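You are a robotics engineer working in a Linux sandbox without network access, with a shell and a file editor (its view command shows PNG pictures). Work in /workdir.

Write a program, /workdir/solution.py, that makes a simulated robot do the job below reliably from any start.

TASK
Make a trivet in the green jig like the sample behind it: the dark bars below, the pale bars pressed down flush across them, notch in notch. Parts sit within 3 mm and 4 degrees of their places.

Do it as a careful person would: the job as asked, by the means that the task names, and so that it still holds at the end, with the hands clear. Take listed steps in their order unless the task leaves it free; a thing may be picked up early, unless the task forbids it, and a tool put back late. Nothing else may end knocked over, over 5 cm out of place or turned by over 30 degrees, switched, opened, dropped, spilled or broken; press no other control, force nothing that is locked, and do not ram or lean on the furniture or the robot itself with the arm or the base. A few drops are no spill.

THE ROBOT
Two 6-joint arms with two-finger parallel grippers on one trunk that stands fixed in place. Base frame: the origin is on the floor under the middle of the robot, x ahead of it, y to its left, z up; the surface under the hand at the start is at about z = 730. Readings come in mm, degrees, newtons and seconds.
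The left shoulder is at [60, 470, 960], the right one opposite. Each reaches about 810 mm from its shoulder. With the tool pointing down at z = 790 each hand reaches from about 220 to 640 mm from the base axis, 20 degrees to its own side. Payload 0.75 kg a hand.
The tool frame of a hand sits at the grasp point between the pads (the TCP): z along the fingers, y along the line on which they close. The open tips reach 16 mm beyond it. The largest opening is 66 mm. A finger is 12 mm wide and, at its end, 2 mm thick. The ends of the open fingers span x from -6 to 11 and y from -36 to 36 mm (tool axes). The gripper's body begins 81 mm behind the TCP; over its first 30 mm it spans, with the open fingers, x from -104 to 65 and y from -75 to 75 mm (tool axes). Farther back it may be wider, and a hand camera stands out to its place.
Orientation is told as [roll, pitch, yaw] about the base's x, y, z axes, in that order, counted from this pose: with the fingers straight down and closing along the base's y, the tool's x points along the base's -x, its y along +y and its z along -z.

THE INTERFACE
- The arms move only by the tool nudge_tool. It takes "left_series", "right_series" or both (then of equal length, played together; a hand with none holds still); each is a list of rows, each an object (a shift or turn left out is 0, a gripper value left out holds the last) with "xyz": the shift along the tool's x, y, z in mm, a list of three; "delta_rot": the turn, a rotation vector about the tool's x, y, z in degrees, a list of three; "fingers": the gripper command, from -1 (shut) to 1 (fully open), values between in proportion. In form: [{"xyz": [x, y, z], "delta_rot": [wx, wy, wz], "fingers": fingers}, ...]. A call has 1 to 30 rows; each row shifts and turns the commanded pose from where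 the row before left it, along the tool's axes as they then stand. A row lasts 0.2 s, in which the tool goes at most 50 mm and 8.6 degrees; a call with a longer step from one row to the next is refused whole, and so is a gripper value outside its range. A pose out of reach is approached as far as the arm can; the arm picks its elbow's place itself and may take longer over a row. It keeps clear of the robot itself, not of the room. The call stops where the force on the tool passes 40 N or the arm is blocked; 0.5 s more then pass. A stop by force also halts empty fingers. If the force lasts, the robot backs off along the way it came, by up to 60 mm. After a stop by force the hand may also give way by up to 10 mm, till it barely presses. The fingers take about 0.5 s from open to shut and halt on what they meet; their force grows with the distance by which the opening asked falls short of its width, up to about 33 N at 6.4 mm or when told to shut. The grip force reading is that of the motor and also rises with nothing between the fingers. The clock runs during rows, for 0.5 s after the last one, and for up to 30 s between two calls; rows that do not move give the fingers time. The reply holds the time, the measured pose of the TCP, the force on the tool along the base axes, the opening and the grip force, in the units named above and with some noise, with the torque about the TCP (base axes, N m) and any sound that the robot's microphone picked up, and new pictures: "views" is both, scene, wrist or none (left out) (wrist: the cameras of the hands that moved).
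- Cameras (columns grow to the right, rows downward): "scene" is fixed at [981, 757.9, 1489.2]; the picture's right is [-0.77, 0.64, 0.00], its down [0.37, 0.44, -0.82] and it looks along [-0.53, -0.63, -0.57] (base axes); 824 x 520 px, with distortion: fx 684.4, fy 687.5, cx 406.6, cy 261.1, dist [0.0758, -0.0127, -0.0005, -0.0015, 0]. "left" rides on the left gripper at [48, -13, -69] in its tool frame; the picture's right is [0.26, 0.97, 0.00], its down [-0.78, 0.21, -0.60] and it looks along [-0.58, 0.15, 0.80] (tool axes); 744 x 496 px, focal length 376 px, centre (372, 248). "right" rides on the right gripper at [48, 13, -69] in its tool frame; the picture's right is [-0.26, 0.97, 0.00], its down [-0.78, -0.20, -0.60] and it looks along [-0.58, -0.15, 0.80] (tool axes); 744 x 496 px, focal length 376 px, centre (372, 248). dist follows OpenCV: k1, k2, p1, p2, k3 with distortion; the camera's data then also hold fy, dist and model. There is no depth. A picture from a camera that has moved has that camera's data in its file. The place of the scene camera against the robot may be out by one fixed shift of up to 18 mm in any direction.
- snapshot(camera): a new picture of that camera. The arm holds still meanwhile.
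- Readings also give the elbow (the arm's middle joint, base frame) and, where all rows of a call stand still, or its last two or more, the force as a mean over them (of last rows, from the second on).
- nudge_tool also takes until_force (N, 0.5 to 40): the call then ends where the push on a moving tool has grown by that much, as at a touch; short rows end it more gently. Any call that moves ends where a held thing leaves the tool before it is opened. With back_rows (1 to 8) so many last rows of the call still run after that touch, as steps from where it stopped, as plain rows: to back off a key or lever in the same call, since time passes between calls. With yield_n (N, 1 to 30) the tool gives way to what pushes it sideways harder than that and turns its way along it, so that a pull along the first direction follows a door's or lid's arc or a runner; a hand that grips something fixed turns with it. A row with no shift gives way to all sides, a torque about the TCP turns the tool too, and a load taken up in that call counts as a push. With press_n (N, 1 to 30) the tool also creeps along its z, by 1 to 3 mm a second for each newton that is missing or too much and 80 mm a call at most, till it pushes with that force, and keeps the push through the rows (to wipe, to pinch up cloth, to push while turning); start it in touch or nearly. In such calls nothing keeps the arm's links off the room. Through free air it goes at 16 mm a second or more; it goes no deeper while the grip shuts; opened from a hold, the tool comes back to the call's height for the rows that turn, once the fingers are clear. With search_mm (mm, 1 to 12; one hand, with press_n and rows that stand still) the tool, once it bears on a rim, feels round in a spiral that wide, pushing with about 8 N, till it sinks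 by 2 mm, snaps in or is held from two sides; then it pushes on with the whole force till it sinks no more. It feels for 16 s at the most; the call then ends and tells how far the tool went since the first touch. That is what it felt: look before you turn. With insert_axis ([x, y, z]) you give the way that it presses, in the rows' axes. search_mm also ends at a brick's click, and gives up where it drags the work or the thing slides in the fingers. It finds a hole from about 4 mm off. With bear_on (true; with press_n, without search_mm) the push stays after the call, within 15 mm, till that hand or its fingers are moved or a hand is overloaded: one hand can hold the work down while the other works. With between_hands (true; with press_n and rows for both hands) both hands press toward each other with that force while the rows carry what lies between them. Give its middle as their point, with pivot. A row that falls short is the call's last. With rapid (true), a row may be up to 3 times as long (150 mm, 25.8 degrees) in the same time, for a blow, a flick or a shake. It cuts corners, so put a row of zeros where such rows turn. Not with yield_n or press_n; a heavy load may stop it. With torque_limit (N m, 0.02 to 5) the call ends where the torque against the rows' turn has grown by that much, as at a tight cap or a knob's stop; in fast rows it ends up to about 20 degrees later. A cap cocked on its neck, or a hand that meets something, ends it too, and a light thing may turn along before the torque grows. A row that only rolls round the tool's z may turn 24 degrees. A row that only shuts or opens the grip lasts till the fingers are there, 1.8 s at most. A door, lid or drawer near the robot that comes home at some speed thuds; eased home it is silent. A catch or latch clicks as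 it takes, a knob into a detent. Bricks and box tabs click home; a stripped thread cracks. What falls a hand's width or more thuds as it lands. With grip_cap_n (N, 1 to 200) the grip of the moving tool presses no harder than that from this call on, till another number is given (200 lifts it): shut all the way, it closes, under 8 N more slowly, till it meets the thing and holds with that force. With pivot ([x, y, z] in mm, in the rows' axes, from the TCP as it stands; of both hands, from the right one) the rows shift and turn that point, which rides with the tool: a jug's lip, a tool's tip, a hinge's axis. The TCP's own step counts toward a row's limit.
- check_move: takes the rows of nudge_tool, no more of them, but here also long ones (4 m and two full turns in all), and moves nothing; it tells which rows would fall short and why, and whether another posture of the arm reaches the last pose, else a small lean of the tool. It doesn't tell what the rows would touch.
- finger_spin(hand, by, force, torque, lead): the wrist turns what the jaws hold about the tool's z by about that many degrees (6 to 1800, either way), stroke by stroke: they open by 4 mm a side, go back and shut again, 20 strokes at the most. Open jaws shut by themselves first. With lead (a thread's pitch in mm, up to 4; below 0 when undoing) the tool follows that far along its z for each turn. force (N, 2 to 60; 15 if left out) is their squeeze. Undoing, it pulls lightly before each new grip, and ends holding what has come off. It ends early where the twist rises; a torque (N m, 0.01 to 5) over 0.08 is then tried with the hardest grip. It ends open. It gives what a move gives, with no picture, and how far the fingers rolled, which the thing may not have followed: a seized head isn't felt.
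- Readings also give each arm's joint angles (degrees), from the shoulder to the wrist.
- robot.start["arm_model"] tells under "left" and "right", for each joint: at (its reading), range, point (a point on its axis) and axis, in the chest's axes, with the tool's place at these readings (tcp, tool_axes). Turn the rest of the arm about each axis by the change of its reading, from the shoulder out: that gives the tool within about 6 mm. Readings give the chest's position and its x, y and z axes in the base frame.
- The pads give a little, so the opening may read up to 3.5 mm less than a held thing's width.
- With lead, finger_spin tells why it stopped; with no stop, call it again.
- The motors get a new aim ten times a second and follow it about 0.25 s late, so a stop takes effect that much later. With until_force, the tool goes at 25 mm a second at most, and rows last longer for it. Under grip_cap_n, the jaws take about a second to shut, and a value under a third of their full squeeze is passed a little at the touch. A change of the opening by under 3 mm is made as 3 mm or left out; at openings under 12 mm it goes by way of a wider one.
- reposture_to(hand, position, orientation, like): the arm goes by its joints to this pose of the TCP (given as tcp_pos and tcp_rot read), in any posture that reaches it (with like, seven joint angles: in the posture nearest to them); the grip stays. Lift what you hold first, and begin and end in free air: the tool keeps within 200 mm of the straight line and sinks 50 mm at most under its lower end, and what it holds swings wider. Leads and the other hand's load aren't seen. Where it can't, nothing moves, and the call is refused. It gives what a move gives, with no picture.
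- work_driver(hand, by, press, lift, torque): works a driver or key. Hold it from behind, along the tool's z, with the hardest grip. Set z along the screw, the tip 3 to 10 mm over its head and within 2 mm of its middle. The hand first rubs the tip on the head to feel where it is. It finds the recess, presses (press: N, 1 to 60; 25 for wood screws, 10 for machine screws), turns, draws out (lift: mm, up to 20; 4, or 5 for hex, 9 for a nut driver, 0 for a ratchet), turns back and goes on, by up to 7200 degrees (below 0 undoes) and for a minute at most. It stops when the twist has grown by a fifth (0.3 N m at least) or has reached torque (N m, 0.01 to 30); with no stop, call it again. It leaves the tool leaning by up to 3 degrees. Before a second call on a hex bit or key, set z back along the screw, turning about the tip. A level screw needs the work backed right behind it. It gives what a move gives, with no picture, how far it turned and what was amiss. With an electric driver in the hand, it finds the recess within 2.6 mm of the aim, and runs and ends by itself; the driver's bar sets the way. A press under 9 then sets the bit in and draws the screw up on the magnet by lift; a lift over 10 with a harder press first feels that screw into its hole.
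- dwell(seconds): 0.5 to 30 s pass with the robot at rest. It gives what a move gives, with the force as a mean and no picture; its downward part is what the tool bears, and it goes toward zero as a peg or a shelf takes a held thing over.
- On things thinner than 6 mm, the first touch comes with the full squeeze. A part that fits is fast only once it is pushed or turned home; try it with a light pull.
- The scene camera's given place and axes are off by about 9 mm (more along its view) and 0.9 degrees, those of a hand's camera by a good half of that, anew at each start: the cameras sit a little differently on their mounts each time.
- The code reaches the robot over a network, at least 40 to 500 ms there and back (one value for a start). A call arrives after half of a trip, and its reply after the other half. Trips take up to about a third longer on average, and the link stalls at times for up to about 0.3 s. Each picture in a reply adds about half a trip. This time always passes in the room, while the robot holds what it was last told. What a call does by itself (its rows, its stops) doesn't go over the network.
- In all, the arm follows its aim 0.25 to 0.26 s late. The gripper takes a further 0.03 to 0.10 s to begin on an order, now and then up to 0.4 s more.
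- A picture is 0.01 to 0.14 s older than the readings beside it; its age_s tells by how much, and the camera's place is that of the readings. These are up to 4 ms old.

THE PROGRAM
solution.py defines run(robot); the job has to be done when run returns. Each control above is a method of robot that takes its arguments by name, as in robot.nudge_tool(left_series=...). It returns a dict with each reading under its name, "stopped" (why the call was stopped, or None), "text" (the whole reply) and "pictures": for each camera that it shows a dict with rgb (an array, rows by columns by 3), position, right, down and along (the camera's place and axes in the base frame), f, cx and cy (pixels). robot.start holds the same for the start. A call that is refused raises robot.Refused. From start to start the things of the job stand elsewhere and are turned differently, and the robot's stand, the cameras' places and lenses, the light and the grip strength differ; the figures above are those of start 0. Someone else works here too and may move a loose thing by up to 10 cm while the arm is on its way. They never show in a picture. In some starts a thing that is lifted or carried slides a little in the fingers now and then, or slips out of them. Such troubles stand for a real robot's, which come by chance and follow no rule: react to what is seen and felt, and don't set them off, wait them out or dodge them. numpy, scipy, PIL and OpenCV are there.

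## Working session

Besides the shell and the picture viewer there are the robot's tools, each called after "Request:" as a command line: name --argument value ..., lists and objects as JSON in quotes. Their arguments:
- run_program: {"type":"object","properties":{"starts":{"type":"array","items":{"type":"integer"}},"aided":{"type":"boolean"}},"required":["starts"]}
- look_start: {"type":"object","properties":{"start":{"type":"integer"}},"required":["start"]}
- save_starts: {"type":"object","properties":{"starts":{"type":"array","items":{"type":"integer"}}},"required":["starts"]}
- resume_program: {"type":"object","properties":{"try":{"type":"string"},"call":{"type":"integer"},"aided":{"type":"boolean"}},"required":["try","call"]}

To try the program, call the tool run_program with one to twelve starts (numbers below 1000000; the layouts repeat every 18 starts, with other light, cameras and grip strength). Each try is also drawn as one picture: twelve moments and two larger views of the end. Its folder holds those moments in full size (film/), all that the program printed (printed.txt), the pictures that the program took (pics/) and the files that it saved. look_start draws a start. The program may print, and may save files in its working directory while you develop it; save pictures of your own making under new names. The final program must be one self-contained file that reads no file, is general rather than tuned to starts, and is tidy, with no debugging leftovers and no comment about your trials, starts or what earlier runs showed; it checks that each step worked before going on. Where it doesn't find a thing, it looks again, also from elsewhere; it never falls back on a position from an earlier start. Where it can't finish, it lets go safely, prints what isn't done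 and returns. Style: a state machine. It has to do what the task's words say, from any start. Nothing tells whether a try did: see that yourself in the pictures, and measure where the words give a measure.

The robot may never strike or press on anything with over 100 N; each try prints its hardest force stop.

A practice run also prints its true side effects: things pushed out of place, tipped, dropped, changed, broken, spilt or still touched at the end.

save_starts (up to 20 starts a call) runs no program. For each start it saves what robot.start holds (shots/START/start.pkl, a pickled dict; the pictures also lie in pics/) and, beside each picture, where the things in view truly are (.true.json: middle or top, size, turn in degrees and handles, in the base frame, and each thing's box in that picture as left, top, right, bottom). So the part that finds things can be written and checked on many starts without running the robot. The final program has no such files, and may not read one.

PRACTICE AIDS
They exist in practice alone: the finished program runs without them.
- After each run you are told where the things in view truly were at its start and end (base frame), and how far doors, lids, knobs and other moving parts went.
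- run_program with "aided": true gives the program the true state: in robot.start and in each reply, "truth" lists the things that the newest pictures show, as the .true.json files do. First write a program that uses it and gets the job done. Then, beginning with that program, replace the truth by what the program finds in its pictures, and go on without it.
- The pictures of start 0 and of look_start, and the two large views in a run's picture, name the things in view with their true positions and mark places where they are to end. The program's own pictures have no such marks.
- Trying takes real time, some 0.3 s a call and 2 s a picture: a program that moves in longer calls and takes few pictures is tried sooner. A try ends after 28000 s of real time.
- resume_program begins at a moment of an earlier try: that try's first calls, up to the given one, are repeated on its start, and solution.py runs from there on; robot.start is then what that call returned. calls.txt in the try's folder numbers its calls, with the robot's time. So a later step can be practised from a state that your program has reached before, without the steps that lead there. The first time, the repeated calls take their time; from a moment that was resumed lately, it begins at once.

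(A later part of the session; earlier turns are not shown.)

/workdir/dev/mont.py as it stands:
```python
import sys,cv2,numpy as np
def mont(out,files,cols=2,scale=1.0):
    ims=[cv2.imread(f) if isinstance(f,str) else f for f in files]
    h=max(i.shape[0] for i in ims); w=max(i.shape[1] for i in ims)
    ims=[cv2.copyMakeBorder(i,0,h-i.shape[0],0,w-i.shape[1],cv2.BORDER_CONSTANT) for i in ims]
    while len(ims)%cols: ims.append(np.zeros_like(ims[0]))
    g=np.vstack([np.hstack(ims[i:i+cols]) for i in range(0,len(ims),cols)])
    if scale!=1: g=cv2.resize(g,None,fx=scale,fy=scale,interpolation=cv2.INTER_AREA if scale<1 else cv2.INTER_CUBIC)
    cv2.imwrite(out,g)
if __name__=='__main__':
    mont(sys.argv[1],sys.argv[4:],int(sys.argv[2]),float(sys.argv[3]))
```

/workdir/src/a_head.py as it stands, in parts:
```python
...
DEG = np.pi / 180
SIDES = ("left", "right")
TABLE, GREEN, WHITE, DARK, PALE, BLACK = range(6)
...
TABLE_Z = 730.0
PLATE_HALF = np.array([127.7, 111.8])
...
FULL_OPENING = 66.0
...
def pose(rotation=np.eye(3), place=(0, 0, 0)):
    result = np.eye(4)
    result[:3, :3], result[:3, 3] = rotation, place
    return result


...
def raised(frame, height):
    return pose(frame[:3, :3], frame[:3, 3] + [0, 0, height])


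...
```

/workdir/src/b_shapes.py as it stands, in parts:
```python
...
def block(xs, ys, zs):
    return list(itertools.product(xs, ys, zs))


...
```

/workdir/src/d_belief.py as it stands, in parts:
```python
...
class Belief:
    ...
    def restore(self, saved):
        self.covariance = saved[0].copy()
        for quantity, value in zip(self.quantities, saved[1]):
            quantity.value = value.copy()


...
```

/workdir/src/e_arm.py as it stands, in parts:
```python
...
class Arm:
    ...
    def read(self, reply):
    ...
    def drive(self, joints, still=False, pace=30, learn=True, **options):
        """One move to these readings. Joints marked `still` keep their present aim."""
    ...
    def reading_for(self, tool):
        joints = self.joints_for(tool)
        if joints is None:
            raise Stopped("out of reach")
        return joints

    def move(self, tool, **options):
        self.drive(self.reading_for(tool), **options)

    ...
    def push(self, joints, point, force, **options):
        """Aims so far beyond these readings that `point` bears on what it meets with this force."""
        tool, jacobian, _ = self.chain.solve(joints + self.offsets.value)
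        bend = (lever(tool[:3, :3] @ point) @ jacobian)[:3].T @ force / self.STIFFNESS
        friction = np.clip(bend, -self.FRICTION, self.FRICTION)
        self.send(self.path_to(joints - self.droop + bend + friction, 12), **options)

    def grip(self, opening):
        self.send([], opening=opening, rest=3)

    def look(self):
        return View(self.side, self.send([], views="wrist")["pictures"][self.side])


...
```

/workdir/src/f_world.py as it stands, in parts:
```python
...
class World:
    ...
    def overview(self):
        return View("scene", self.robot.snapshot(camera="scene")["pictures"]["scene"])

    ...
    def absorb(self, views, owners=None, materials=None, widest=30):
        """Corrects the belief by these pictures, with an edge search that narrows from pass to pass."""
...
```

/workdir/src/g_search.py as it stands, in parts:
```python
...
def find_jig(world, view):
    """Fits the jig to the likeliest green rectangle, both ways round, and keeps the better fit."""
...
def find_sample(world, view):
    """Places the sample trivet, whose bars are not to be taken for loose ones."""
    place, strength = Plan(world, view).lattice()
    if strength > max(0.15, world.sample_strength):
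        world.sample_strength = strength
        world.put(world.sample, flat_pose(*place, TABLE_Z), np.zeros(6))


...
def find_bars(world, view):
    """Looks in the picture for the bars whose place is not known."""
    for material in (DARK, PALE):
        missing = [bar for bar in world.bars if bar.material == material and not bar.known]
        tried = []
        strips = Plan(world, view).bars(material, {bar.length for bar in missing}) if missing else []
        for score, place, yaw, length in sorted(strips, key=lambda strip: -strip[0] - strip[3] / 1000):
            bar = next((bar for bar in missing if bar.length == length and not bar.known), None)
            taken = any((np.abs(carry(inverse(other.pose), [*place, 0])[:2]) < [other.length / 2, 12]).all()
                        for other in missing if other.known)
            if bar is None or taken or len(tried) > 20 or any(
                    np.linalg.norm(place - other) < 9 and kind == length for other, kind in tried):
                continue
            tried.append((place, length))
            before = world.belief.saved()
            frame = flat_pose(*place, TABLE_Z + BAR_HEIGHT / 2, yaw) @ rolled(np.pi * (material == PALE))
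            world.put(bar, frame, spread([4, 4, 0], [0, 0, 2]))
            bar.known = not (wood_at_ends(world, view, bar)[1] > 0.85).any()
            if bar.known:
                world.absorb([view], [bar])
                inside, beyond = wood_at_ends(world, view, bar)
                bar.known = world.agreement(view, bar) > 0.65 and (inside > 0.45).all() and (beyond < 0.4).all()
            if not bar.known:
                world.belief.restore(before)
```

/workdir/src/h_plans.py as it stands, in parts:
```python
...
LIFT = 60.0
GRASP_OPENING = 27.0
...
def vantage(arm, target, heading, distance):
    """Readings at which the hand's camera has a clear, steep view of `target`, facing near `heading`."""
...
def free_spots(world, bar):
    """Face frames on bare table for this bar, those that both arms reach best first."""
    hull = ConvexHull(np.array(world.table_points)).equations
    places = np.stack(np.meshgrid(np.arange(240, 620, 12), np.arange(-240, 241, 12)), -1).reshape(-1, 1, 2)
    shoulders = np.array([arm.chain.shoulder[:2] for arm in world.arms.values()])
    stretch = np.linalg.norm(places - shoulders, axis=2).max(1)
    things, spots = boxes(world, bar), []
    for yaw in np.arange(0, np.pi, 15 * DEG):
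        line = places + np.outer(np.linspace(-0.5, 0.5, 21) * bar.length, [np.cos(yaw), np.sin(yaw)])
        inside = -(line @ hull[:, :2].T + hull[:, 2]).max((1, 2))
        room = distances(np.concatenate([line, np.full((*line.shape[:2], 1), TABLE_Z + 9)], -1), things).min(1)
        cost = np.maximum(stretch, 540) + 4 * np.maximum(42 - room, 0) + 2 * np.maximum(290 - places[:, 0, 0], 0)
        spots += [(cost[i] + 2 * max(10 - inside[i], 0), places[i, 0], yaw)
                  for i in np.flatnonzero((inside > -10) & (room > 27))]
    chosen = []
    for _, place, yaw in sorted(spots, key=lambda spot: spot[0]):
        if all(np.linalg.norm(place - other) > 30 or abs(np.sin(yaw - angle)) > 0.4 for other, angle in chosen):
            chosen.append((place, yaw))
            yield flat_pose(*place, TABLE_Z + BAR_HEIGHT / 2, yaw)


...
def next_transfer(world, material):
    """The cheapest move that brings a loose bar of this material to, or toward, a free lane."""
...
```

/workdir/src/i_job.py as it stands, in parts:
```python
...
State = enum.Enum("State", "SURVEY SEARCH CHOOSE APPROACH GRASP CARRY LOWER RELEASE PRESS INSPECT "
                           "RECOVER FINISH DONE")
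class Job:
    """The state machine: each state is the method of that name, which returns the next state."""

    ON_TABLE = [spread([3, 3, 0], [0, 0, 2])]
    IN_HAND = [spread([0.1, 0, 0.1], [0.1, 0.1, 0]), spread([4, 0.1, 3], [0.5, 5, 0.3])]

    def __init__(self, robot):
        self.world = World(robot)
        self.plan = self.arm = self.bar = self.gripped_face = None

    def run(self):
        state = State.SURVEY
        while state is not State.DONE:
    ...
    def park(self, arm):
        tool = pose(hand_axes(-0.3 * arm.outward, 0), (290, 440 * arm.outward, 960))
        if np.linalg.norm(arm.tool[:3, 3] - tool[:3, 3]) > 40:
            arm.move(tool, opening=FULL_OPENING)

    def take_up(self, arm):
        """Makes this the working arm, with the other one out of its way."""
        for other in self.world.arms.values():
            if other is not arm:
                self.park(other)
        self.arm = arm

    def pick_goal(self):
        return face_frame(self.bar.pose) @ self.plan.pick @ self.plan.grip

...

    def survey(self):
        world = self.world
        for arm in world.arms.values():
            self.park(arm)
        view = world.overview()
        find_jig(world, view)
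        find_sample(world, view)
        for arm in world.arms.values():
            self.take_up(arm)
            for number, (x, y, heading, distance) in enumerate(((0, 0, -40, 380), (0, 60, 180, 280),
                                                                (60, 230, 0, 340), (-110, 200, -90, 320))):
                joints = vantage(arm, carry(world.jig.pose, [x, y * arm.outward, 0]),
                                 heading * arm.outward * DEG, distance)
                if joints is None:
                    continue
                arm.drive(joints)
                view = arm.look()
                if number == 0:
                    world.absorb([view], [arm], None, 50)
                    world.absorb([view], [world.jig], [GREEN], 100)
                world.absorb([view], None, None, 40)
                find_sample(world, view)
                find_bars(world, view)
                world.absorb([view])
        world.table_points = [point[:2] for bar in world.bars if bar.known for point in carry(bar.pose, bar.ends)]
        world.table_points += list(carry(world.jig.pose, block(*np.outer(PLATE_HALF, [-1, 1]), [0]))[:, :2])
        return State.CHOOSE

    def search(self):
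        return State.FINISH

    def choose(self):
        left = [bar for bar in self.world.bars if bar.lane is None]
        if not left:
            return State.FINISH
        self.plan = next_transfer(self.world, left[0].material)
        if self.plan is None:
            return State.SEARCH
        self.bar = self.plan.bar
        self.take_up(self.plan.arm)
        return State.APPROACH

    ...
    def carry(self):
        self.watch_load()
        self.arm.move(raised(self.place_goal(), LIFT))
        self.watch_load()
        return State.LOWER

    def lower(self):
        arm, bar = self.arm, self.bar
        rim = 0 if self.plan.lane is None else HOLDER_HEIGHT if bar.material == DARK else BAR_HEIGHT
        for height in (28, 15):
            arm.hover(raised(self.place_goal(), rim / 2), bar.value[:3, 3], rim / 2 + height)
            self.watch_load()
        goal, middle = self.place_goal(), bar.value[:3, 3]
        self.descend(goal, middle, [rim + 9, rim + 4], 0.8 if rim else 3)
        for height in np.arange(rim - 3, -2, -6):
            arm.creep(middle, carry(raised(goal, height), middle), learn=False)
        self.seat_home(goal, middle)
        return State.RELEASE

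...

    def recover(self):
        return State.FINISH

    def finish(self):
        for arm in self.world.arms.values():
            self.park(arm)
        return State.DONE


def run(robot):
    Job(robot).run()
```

```bash
cd /workdir; python3 - <<'E'
p='src/i_job.py'; s=open(p).read()
i=s.index("    def survey(self):"); j=s.index("    def choose(self):")
s=s[:i]+'''    def survey(self):
        world = self.world
        for arm in world.arms.values():
            self.park(arm)
        view = world.overview()
        find_jig(world, view)
        find_sample(world, view)
        for arm in world.arms.values():
            for number, (x, y, heading, distance) in enumerate(self.SIGHTS[:4]):
                view = self.look_at(arm, carry(world.jig.pose, [x, y * arm.outward, 0]), heading, distance)
                if view is None:
                    continue
                if number == 0:
                    world.absorb([view], [arm], None, 50)
                    world.absorb([view], [world.jig], [GREEN], 100)
                world.absorb([view], None, None, 40)
                find_sample(world, view)
                find_bars(world, view)
                world.absorb([view])
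        return State.CHOOSE

    def search_views(self):
        """Pictures of where the missing bars last were, then of the whole table, then of each part of it."""
        world = self.world
        for bar in world.bars:
            for heading in (-90, 0, 180, -135, -45) if bar.pose[2, 3] > TABLE_Z else ():
                if not bar.known:
                    place = np.r_[bar.pose[:2, 3], TABLE_Z]
                    yield self.look_at(world.arms[SIDES[int(place[1] < 0)]], place, heading, 330)
        self.take_up(None)
        yield world.overview()
        for arm in sorted(world.arms.values(), key=lambda arm: self.missing()[0].material * -arm.outward,
                          reverse=self.missing()[0].material == PALE):
            for x, y, heading, distance in self.SIGHTS[4:] + self.SIGHTS[:4]:
                yield self.look_at(arm, carry(world.jig.pose, [x, y * arm.outward, 0]), heading, distance)

    def search(self):
        world = self.world
        for view in filter(None, self.search_views()):
            world.absorb([view])
            find_bars(world, view)
            if not self.missing():
                return State.CHOOSE
        return State.FINISH

'''+s[j:]
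s=s.replace('''        for arm in sorted(world.arms.values(), key=lambda arm: self.missing()[0].material * -arm.outward,
                          reverse=self.missing()[0].material == PALE):
''','''        for side in SIDES[::1 if self.missing()[0].material == DARK else -1]:
            arm = world.arms[side]
''')
s=s.replace('''    IN_HAND = [''','''    SIGHTS = ((0, 0, -40, 380), (0, 60, 180, 280), (60, 230, 0, 340), (-150, 200, 180, 330),
              (-170, 220, -90, 330), (-170, 90, -90, 330), (50, 220, -90, 350), (50, 300, 180, 350),
              (-60, 330, -45, 360), (140, 180, -30, 330), (-170, -40, -135, 350))
    IN_HAND = [''')
s=s.replace('''    def pick_goal(self):''','''    def look_at(self, arm, place, heading, distance):
        """A picture of a place, with the hand facing `heading` degrees outward; None if out of reach."""
        joints = vantage(arm, place, heading * arm.outward * DEG, distance)
        if joints is None:
            return None
        self.take_up(arm)
        arm.drive(joints, opening=FULL_OPENING)
        return arm.look()

    def missing(self):
        return [bar for bar in self.world.bars if not bar.known]

    def pick_goal(self):''')
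s=s.replace('''        self.plan = next_transfer(self.world, left[0].material)
        if self.plan is None:
            return State.SEARCH
''','''        if self.missing():
            return State.SEARCH
        self.plan = next_transfer(self.world, left[0].material)
        if self.plan is None:
            return State.FINISH
''')
s=s.replace('''    def recover(self):
        return State.FINISH
''','''    def recover(self):
        arm, bar = self.arm, self.bar
        self.setbacks += 1
        if self.setbacks > 4:
            return State.FINISH
        if bar.arm is arm and arm.opening > 9:
            arm.move(raised(arm.tool, 30), learn=False)
            return State.CARRY
        bar.value, bar.arm, bar.known, bar.lane = bar.pose, None, False, None
        arm.grip(max(arm.opening, GRASP_OPENING))
        arm.move(raised(arm.tool, LIFT), learn=False)
        return State.CHOOSE
''')
s=s.replace("self.gripped_face = None\n","self.gripped_face = None\n        self.setbacks = 0\n")
s=s.replace("0.8 if rim else 3","1.0 if rim else 3")
open(p,'w').write(s)
p='src/g_search.py'; s=open(p).read()
s=s.replace('''            if not bar.known:
                world.belief.restore(before)
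''','''            if bar.known:
                world.table_points += list(carry(bar.pose, bar.ends)[:, :2])
            else:
                world.belief.restore(before)
''')
open(p,'w').write(s)
p='src/h_plans.py'; s=open(p).read()
s=s.replace('''    hull = ConvexHull(np.array(world.table_points)).equations
''','''    corners = carry(world.jig.pose, block(*np.outer(PLATE_HALF, [-1, 1]), [0]))[:, :2]
    hull = ConvexHull(np.vstack([corners, world.table_points])).equations
''')
open(p,'w').write(s)
E
cat > dev/p3.py <<'E'
def _home(self,goal,middle):
    for f in ((3,) if self.plan.lane is None else (4,8) if self.bar.material==DARK else (4,8,14,20,28)):
        self.arm.push(self.arm.reading_for(goal),middle,[0,0,-f])
Job.seat_home=_home
E
dev/mk dev/p3.py
```

```text
(no output)
```

Request:
run_program --starts '[8]'

```text
start 8: the program ran to its end; ended at 638 s after 341 calls; force stops 3, the hardest at 40 N; side effects: none; picture: runs/007_start8/film.png
truly, at the start (base frame, mm): long trivet bar middle [462.0, 212.0, 739.0], turned -7.0 degrees; medium trivet bar middle [527.0, 154.0, 739.0], turned -1.0 degrees; medium trivet bar middle [461.0, 277.0, 739.0], turned 5.0 degrees; short trivet bar middle [239.0, 176.0, 739.0], turned -86.0 degrees; short trivet bar middle [305.0, 235.0, 739.0], turned -87.0 degrees; long trivet bar middle [495.0, -188.0, 739.0], turned -4.0 degrees; medium trivet bar middle [546.0, -137.0, 739.0], turned -1.0 degrees; medium trivet bar middle [449.0, -263.0, 739.0], turned -6.0 degrees; short trivet bar middle [272.0, -249.0, 739.0], turned -97.0 degrees; short trivet bar middle [249.0, -99.0, 739.0], turned -98.0 degrees; tea light middle [510.0, 497.0, 738.0], turned -90.0 degrees; sample sign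 middle [690.0, 205.0, 750.0], turned -90.0 degrees; burner cup middle [510.0, 575.0, 739.0], turned -90.0 degrees; fondue pot middle [669.0, 535.0, 765.0], turned 0.0 degrees; sample trivet middle [690.0, 10.0, 739.0], turned -90.0 degrees; fondue fork middle [524.0, 660.0, 818.0], turned -90.0 degrees
truly, at the end (base frame, mm): long trivet bar middle [420.0, 10.0, 751.0], turned 0.0 degrees; medium trivet bar middle [437.0, -63.0, 751.0], turned -32.0 degrees; medium trivet bar middle [420.0, 48.0, 751.0], turned 0.0 degrees; short trivet bar middle [417.0, -95.0, 751.0], turned 148.0 degrees; short trivet bar middle [420.0, 86.0, 751.0], turned 0.0 degrees; long trivet bar middle [456.0, -31.0, 763.0], turned 58.0 degrees; medium trivet bar middle [488.0, -51.0, 762.0], turned 58.0 degrees; medium trivet bar middle [424.0, -11.0, 767.0], turned 58.0 degrees; short trivet bar middle [272.0, -249.0, 739.0], turned -97.0 degrees; short trivet bar middle [249.0, -99.0, 739.0], turned -98.0 degrees; tea light middle [510.0, 497.0, 738.0], turned -90.0 degrees; fondue fork middle [524.0, 660.0, 818.0], turned -90.0 degrees; burner cup middle [510.0, 575.0, 739.0], turned -90.0 degrees; fondue fork middle [568.0, 660.0, 818.0], turned -90.0 degrees; fondue fork middle [612.0, 660.0, 818.0], turned -90.0 degrees; fondue pot middle [669.0, 535.0, 765.0], turned 0.0 degrees
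Stopped in LOWER: stopped in row 3 (right hand): the force on the tool passed its limit at 40 N (the readings are from after the stop); the commanded pose is now the measured one
Stopped in LOWER: stopped in row 3 (right hand): the force on the tool passed its limit at 40 N (the readings are from after the stop); the commanded pose is now the measured one
Stopped in LOWER: stopped in row 3 (right hand): the force on the tool passed its limit at 40 N (the readings are from after the stop); the commanded pose is now the measured one
calls 342 clock 637.7 real 826 cpu 40
```

```bash
cd /workdir; cat runs/007_start8/trace.txt | cut -c1-200 | grep -v "hover #[0-9]* \[" | grep -v "creep #[0-9]* \[" | head -150
```

```text
jig [420.5   9.  742. ] [('dark 124 mm bar', array([304.6, 232.6])), ('dark 190 mm bar', array([460.3, 275.8])), ('dark 218 mm bar', array([462.2, 210.8])), ('dark 190 mm bar', array([526.9, 153. ])),
   search #33 -> CHOOSE
#33 t=0 left dark 218 mm bar [462.2 210.6 739. ] -> 2 cost 0.1 tilt -0 off -20 roll 0 lean 0
   follow v1 True 238/294 bar [-0.8  0.3  0. ] [0. 0. 0.] tool [-0.5 -0.8  0.4] op 50.1
   follow v2 True 229/312 bar [0.2 0.1 0. ] [ 0.  0. -0.] tool [ 0.  -0.2 -0. ] op 50.1
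   follow v3 True 152/180 bar [-0.8 -0.1  0.4] [-1.3 -0.5  0.3] tool [-0.1 -0.4 -0.1] op 13.2
   follow v4 True 99/123 bar [-0.1  0.   0.1] [-0.1 -0.1  0. ] tool [0.4 0.6 0. ] op 13.2
     hover #47 along -0.2 across 1.4/0.3 h 36.5/32.4
   follow v5 True 107/133 bar [-0.   0.   0.1] [-0.  -0.1  0. ] tool [-0.2 -0.3 -0.1] op 13.2
     hover #49 along 1.4 across 0.6/-0.9 h 28.8/24.9
   follow v6 True 121/138 bar [-0.  0. -0.] [-0.1 -0.   0. ] tool [-0.  0.  0.] op 13.2
     creep #51 along 0.3 across 0.3/0.1 h 16.9/14.9
     creep #52 along -0.1 across -0.3/-0.5 h 12.3/10.7
     creep #53 along 0.9 across -0.4/-0.5 h 5.6/5.2
     creep #54 along 0.9 across -0.7/-0.0 h -0.3/-0.1
     push #55 along 1.1 across -0.6/0.0 h -0.5/-0.4 F [ 6.5 -7.4  6. ] [0, 0, -4]
     push #56 along 0.8 across -0.3/0.2 h -0.8/-0.3 F [  8.  -10.3  12.7] [0, 0, -8]
     push #57 along 1.0 across -0.6/0.2 h 0.8/1.5 F [-7.6 11.2 -1. ] [0, 0, 0]
   inspect v7 332/359 [[-0.1, 0.1, 0.8], [-0.1, -0.5, -0.6]] -> CHOOSE
#61 t=172 left dark 190 mm bar [459.9 277.  739. ] -> 3 cost 0.1 tilt -0 off -20 roll 0 lean 0
   follow v8 True 191/264 bar [-0.2  0.6  0. ] [-0.  0. -0.] tool [-0.4  0.2  0.7] op 50.1
   follow v9 True 251/296 bar [0.1 0.2 0. ] [-0.  0. -0.] tool [-0.1  0.4  0.1] op 50.1
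   follow v10 True 157/175 bar [-0.2  0.1  0. ] [-1.  -1.1 -0.1] tool [-0.  -0.1  0.1] op 13.2
   follow v11 True 115/130 bar [-0.  0.  0.] [-0.1 -0.   0. ] tool [-0.1 -0.  -0.3] op 13.2
     hover #75 along 0.6 across -1.2/-0.5 h 34.5/39.8
   follow v12 True 119/134 bar [-0.  0.  0.] [-0.1 -0.   0. ] tool [ 0.1 -0.3  0. ] op 13.2
     hover #77 along -0.1 across -0.2/0.3 h 21.4/24.2
   follow v13 True 130/149 bar [ 0.  0. -0.] [-0.1 -0.   0. ] tool [-0.1  0.   0. ] op 13.2
     creep #79 along 0.5 across 0.2/0.6 h 15.5/18.1
     creep #80 along 0.0 across 0.3/-0.5 h 11.3/12.6
     creep #81 along -0.6 across -0.4/-1.1 h 5.8/6.2
     creep #82 along 0.5 across 0.2/-0.3 h -0.6/-0.4
     push #83 along 0.8 across -0.1/-0.3 h -1.2/-0.8 F [ 2.5 -2.7  6. ] [0, 0, -4]
     push #84 along 0.4 across -0.1/0.2 h -1.0/-1.1 F [ 6.2 -5.3 10.7] [0, 0, -8]
     push #85 along 0.6 across -0.2/0.1 h -0.7/-0.6 F [ 0.5 -0.2 -1.1] [0, 0, 0]
   inspect v14 253/285 [[0.1, 0.2, -1.3], [0.1, -0.3, -1.5]] -> CHOOSE
#89 t=214 left dark 124 mm bar [303.8 233.8 739. ] -> 4 cost 0.1 tilt -0 off -20 roll 0 lean 0
   follow v15 True 244/263 bar [-0.3  2.5  0. ] [-0.  0.  0.] tool [-0.4  0.6 -0.2] op 50.1
   follow v16 True 196/258 bar [-0.1  0.1  0. ] [-0.  0.  0.] tool [-0.3  0.5 -0. ] op 50.1
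   follow v17 True 150/156 bar [-0.9  0.   0.2] [-0.3 -0.1 -0.1] tool [ 0.  -0.  -0.1] op 13.2
   follow v18 True 124/147 bar [-0.4  0.1  3.6] [-0.   4.4  0.1] tool [-0.  -0.1 -0.5] op 13.2
     hover #106 along 0.5 across -0.7/-0.8 h 38.4/34.5
   follow v19 True 118/139 bar [-0.1  0.   0.2] [ 0.  -0.2  0. ] tool [-0.1 -0.1  0.1] op 13.2
     hover #108 along 0.5 across 0.3/0.2 h 22.3/20.7
   follow v20 True 123/147 bar [0. 0. 0.] [-0.2  0.1  0. ] tool [ 0.3  0.1 -0.3] op 13.2
     creep #110 along -0.4 across 0.6/0.5 h 17.8/17.0
     creep #111 along -1.0 across 0.4/0.2 h 12.5/12.3
     creep #112 along 0.7 across 0.4/0.5 h 13.3/13.0
     creep #113 along -0.9 across 0.2/0.2 h 4.5/5.1
     creep #114 along 0.4 across 0.2/0.2 h -1.2/-0.2
     push #115 along 0.4 across 0.6/0.2 h -2.3/-1.7 F [ 7.9 -6.3  3.4] [0, 0, -4]
     push #116 along 0.4 across 0.6/0.1 h -2.6/-1.8 F [10.5 -8.4  9.8] [0, 0, -8]
     push #117 along 0.7 across 0.1/-0.3 h -2.2/-1.4 F [ 1.8 -0.2 -0.2] [0, 0, 0]
   inspect v21 182/225 [[-0.0, 0.1, -1.5], [-0.0, -0.2, -1.7]] -> CHOOSE
#121 t=264 left dark 190 mm bar [526.2 154.3 739. ] -> 1 cost 0.7 tilt -14 off -17 roll 0 lean 0
   follow v22 True 171/218 bar [-0.6  0.3  0. ] [ 0.  -0.   0.3] tool [ 0.4 -0.2  0.7] op 50.1
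   follow v23 True 197/264 bar [ 0.2 -0.   0. ] [-0. -0. -0.] tool [-0.3 -0.1 -0.1] op 50.1
   follow v24 True 117/148 bar [-0.3  0.   0.4] [-0.6 -0.8  0.3] tool [ 0.1 -0.2  0. ] op 13.2
   follow v25 True 56/74 bar [-0.4  0.1 -0.7] [-0.2 -1.5  0.3] tool [-0.1 -0.6  0.1] op 13.2
     hover #136 along -0.6 across -0.5/0.1 h 38.1/34.6
   follow v26 True 90/116 bar [-0.2  0.   0.2] [ 0.4 -0.3  0. ] tool [-0.2  0.2 -0.3] op 13.2
     hover #138 along -0.1 across 0.4/-0.5 h 25.5/24.6
   follow v27 True 100/126 bar [-0.1  0.   0.1] [ 0.2 -0.2 -0. ] tool [ 0.  -0.3  0.1] op 13.2
     creep #140 along 0.2 across -1.0/-1.5 h 17.3/16.8
     creep #141 along -0.5 across 0.6/0.1 h 11.6/12.2
     creep #142 along -0.1 across -0.4/0.2 h 6.0/6.6
     creep #143 along -0.2 across -0.3/0.3 h 2.5/3.3
     push #144 along -0.9 across 0.1/0.5 h 1.8/3.0 F [  9.1 -13.2   6.8] [0, 0, -4]
     push #145 along -0.9 across 0.7/0.4 h 1.3/3.3 F [ 9.2 -8.6 12.5] [0, 0, -8]
     push #146 along -1.0 across 0.8/0.7 h 2.2/4.0 F [ 3.1 -3.6 -0.9] [0, 0, 0]
   inspect v28 217/237 [[-0.0, -0.1, 0.5], [-0.0, -0.3, -0.8]] -> CHOOSE
#152 t=316 right dark 124 mm bar [238.3 173.7 739. ] -> 0 cost 5.4 tilt -24 off -50 roll 15 lean 0
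   follow v29 False 0/221 bar [0. 0. 0.] [0. 0. 0.] tool [0. 0. 0.] op 50.1
   recover #157 -> CHOOSE
   search #161 -> CHOOSE
#162 t=351 right dark 124 mm bar [238.  174.7 739. ] -> 0 cost 5.4 tilt -24 off -50 roll 15 lean 0
   follow v30 False 0/222 bar [0. 0. 0.] [0. 0. 0.] tool [0. 0. 0.] op 50.1
   recover #167 -> CHOOSE
   search #171 -> CHOOSE
#172 t=386 right dark 124 mm bar [238.1 174.5 739. ] -> 0 cost 5.4 tilt -24 off -50 roll 15 lean 0
   follow v31 True 112/224 bar [0. 1. 0.] [ 0.   0.  -0.2] tool [-3.3  2.1  0.6] op 50.1
   follow v32 True 115/242 bar [-0.2  1.4  0. ] [0.  0.  0.1] tool [-1.5  0.4 -0.1] op 50.1
   follow v33 True 45/69 bar [-0.5 -0.1  0.2] [ 0.5  2.  -0.3] tool [-0.5  0.5  0.2] op 13.2
   follow v34 True 45/49 bar [ 0.   0.  -0.1] [-0.2 -0.2  0. ] tool [-1.4  1.  -1.1] op 13.2
     hover #189 along 0.1 across -2.0/-2.7 h 36.1/38.5
   follow v35 True 55/60 bar [-0.   0.  -0.5] [ 0.1 -0.4 -0. ] tool [-0.3  0.7 -0.8] op 13.2
     hover #191 along -1.7 across -2.6/-2.4 h 19.6/21.1
   follow v36 True 59/67 bar [ 0.   0.  -0.1] [-0.  -0.1  0. ] tool [-0.3  0.2 -0.3] op 13.2
     creep #193 along 0.4 across -0.3/0.0 h 16.9/18.4
     creep #194 along 0.8 across 1.0/1.3 h 10.8/11.6
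     creep #195 along 0.3 across 1.3/1.9 h 10.6/11.1
     creep #196 along 0.1 across 0.2/0.7 h 10.1/10.5
     creep #197 along -0.3 across -1.0/-0.4 h 6.6/6.7
     creep #198 along 0.5 across -0.2/0.6 h 5.6/5.7
     push #199 along 0.5 across -0.5/-1.2 h 5.8/4.5 F [ 0.5 -1.6 12.4] [0, 0, -4]
     push #200 along 0.4 across -0.7/-2.8 h 6.2/3.8 F [ 7.   1.1 14.6] [0, 0, -8]
     push #201 along 0.2 across -0.3/-2.0 h 6.1/3.7 F [ 1.   0.9 -1.6] [0, 0, 0]
   inspect v37 159/187 [[-0.1, -0.0, -0.6], [-0.1, -0.3, -0.9]] -> CHOOSE
#205 t=439 right pale 190 mm bar [ 448.8 -264.4  739. ] -> 1 cost 0.1 tilt -0 off -20 roll 0 lean 0
   follow v38 True 272/272 bar [0.5 0.3 0. ] [ 0. -0. -0.] tool [ 0.6 -2.5 -1.1] op 50.1
   follow v39 True 299/299 bar [-0.2  0.3  0. ] [ 0. -0.  0.] tool [-0.  -0.6 -1.5] op 50.1
   follow v40 True 154/156 bar [-0.  -0.1 -0.7] [-0.1  0.3  0. ] tool [ 0.4 -1.2 -0.1] op 13.2
   follow v41 True 147/155 bar [-0.   0.  -0.2] [-0.1 -0.   0. ] tool [-1.4 -0.  -1.3] op 13.2
     hover #219 along 0.3 across 1.2/1.0 h 48.3/42.1
   follow v42 True 143/156 bar [-0.   0.  -0.2] [-0.  -0.1 -0. ] tool [ 0.3 -0.  -0.2] op 13.2
     hover #221 along -0.5 across 0.5/1.2 h 34.9/31.6
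   follow v43 True 135/155 bar [ 0.   0.  -0.2] [ 0. -0.  0.] tool [-0.6 -0.1 -0.3] op 13.2
     creep #223 along -1.0 across 0.5/1.4 h 28.6/26.2
     creep #224 along 1.4 across -1.2/-0.7 h 23.4/21.2
     creep #225 along 1.1 across -1.3/-0.7 h 23.1/21.0
     creep #226 along 0.9 across -1.3/-0.6 h 22.5/20.7
     creep #227 along -0.6 across -0.1/0.3 h 20.0/18.8
     creep #228 along -0.6 across -0.4/0.0 h 15.9/15.4
     creep #229 along 0.0 across -0.5/0.1 h 8.7/8.8
     creep #230 along 0.1 across -0.5/0.1 h 1.8/3.6
     push #231 along -0.7 across -0.6/-0.6 h -0.8/0.8 F [ 6.5 11.8  8.5] [0, 0, -4]
     push #232 along -0.8 across -0.8/-0.7 h -1.0/1.2 F [-3.6 -2.7 10.5] [0, 0, -8]
     push #233 along -0.9 across -1.0/-0.8 h -1.0/1.1 F [ 2.8  6.5 16. ] [0, 0, -14]
     push #234 along -1.1 across -0.5/-1.3 h -1.2/1.2 F [ 0.3  3.1 18.4] [0, 0, -20]
     push #235 along -1.3 across -0.3/-1.6 h -1.6/1.4 F [ 8.8 15.9 25.9] [0, 0, -28]
     push #236 along -0.6 across 0.2/-1.3 h -1.5/1.8 F [-2.5 -2.3 -0.9] [0, 0, 0]
   inspect v44 186/252 [[-0.2, -0.3, 0.9], [-0.2, -0.3, -0.6]] -> CHOOSE
#240 t=491 right pale 218 mm bar [ 495.5 -188.2  739. ] -> 2 cost 0.3 tilt -0 off -20 roll 0 lean 0
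   follow v45 True 278/278 bar [ 0.1 -0.3  0. ] [-0.  0.  0.] tool [ 0.4 -2.2 -0.2] op 50.1
   follow v46 True 305/305 bar [-0.   0.2  0. ] [0. 0. 0.] tool [ 0.1 -0.6 -1.2] op 50.1
   follow v47 True 140/152 bar [-0.  -0.1 -0.4] [-0.2  0.1 -0.2] tool [-0.2 -1.2  0.1] op 12.9
   follow v48 True 144/150 bar [ 0.1  0.  -0.3] [-0.1  0.1  0. ] tool [-1.3 -0.7 -1.1] op 12.9
     hover #255 along -1.0 across 0.4/0.9 h 47.4/41.8
   follow v49 True 140/151 bar [ 0.   0.  -0.2] [-0. -0.  0.] tool [-0.2  0.1 -0.3] op 12.9
     hover #257 along -0.7 across 0.8/0.3 h 35.1/31.6
   follow v50 True 127/149 bar [ 0.   0.  -0.2] [0. 0. 0.] tool [-0.4 -0.3 -0. ] op 12.9
     creep #259 along 0.4 across 0.4/-0.7 h 28.9/25.8
     creep #260 along 0.2 across 0.0/-1.0 h 23.0/21.0
     creep #261 along -0.1 across 0.4/-0.6 h 15.6/14.6
     creep #262 along -0.0 across 0.4/-0.5 h 12.7/11.6
     creep #263 along -0.3 across 0.9/-0.2 h 8.2/8.0
     push #264 along -0.4 across 0.2/-0.2 h 5.0/5.4 F [1.2 3.3 3.6] [0, 0, -4]
     push #265 along -0.7 across 0.1/-0.1 h 2.2/2.7 F [-1.2 -1.3  8.1] [0, 0, -8]
     push #266 along -0.8 across 0.7/-0.5 h -0.1/1.1 F [14.2 19.3 12.4] [0, 0, -14]
     push #267 along -0.9 across 0.6/-0.6 h -0.5/0.8 F [-1.9 -1.7 15.8] [0, 0, -20]
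   !call 268 stopped in row 3 (right hand): the force on the tool passed its limit at 40 N (the readings are from after the stop); the commanded pose is now the measured one []
   stopped in push stopped in row 3 (right hand): the force on the tool passed its limit at 40 N (the readings are from after the stop); the commanded pose is now the measured one
   stopped in lower stopped in row 3 (right hand): the force on the tool passed its limit at 40 N (the readings are from after the stop); the commanded pose is now the measured one
Stopped in LOWER: stopped in row 3 (right hand): the force on the tool passed its limit at 40 N (the readings are from after the stop); the commanded pose is now the measured one
   recover #269 -> CARRY
   follow v51 True 137/153 bar [-0.1  0.  -1.4] [-0.3 -1.4  0.4] tool [-0.1 -0.5 -0.7] op 12.9
   follow v52 True 144/153 bar [0.1 0.  0.1] [-0.   0.2  0. ] tool [-0.1 -0.4 -0.1] op 12.9
     hover #273 along 1.2 across -1.8/-1.9 h 52.4/47.2
   follow v53 True 143/150 bar [ 0.  -0.   0.1] [-0.   0.1  0. ] tool [0.2 0.  0. ] op 12.9
     hover #275 along 0.9 across -0.4/-0.3 h 40.7/34.8
```

View /workdir/runs/007_start8/film.png

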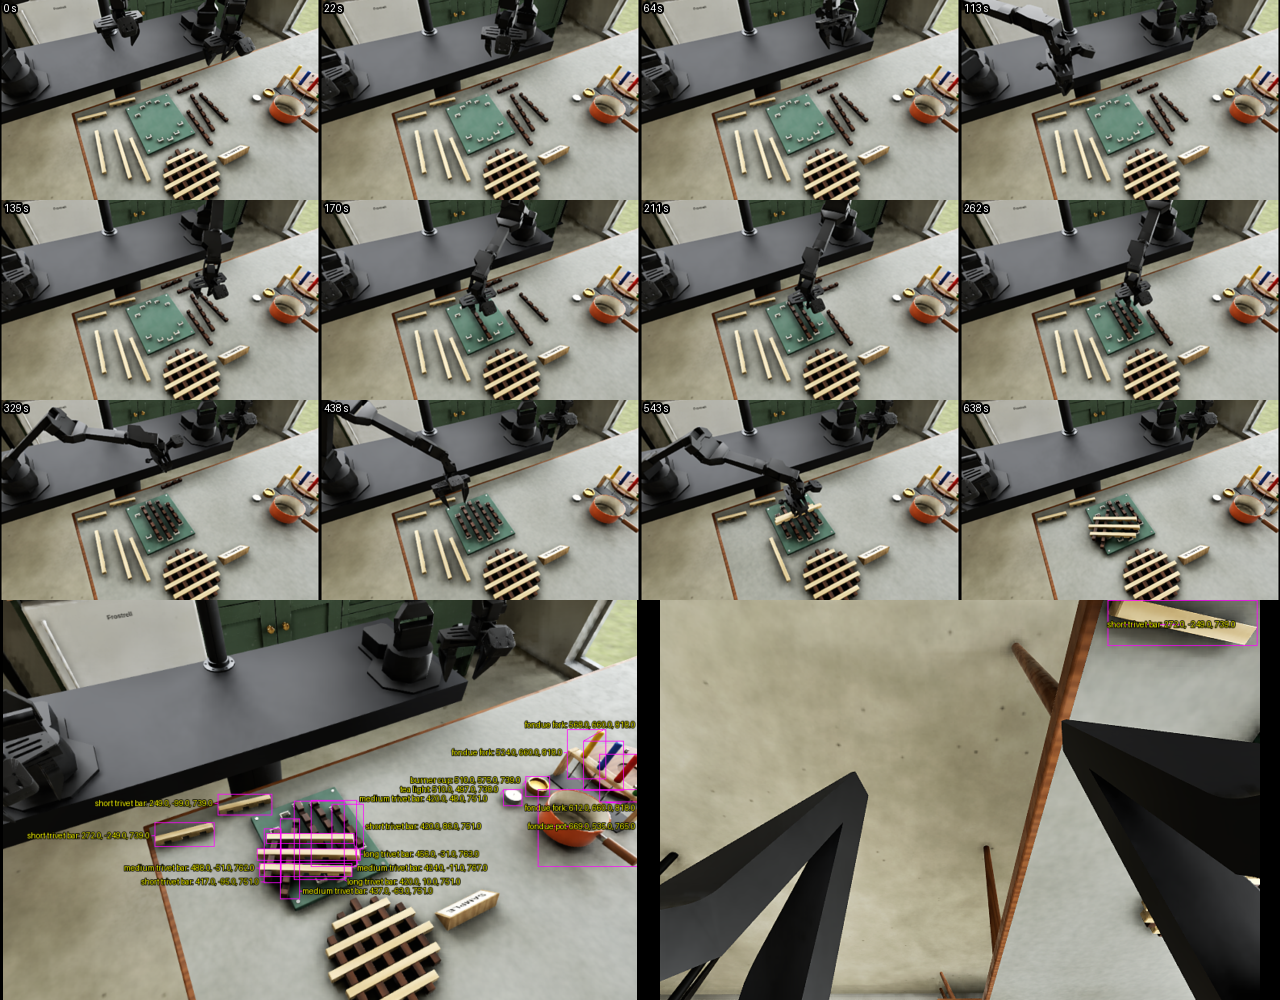

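```bash
cd /workdir; R=runs/007_start8; cat $R/trace.txt | cut -c1-160 | grep -A200 "hover #275" | grep -E "push|^#|recover|inspect" | grep -v -i stopped | head -40; dev/py dev/mont.py pics/m.png 3 0.75 $R/v029*.jpg $R/v031*.jpg $R/v033*.jpg $R/v036*.jpg $R/v040*.jpg $R/v043*.jpg $R/v044*.jpg $R/v017*.jpg $R/v018*.jpg
```

```text
     push #283 along -0.8 across -0.4/-0.4 h 0.3/1.0 F [ 8.9 11.   6.9] [0, 0, -4]
     push #284 along -0.9 across -0.6/-0.9 h -0.4/1.5 F [-6.7 -8.4 10.4] [0, 0, -8]
     push #285 along -1.1 across -0.1/-1.1 h -0.8/1.8 F [ 2.9  4.7 17.7] [0, 0, -14]
     push #286 along -1.3 across -0.1/-1.3 h -0.5/1.7 F [ 4.1  5.8 20.7] [0, 0, -20]
   recover #288 -> CARRY
     push #303 along -0.2 across -0.8/-1.0 h 0.6/0.4 F [11.3 15.4  7.9] [0, 0, -4]
     push #304 along -0.4 across -0.8/-1.1 h 0.8/0.5 F [11.5 14.8 13.1] [0, 0, -8]
     push #305 along -0.7 across -0.8/-1.3 h 0.5/0.7 F [ 9.8 15.3 17.5] [0, 0, -14]
     push #306 along -0.8 across -0.7/-1.2 h 0.4/0.9 F [-3.4 -4.8 17.1] [0, 0, -20]
     push #307 along -1.2 across -0.4/-1.3 h 0.1/1.2 F [ 7.3 10.5 23.2] [0, 0, -28]
     push #308 along -0.6 across -0.2/-1.1 h -0.2/0.9 F [ 6.9  8.6 -1. ] [0, 0, 0]
   inspect v59 141/251 [[-0.1, 0.2, 0.3], [-0.1, -0.2, -0.6]] -> CHOOSE
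#312 t=587 right pale 190 mm bar [ 547.3 -136.8  739. ] -> 3 cost 0.6 tilt -14 off -17 roll 0 lean 0
     push #335 along -1.2 across -0.7/-0.3 h 1.2/-0.3 F [-9.8 -9.2  3.6] [0, 0, -4]
     push #336 along -1.4 across -1.0/0.1 h 1.1/-0.9 F [4.4 7.  8. ] [0, 0, -8]
     push #337 along -1.7 across -2.1/1.2 h 2.2/-3.1 F [ 9.1 13.7 15.3] [0, 0, -14]
     push #338 along -2.0 across -2.5/1.9 h 2.7/-4.4 F [ 4.3 11.4 20.3] [0, 0, -20]
   recover #339 -> FINISH
```

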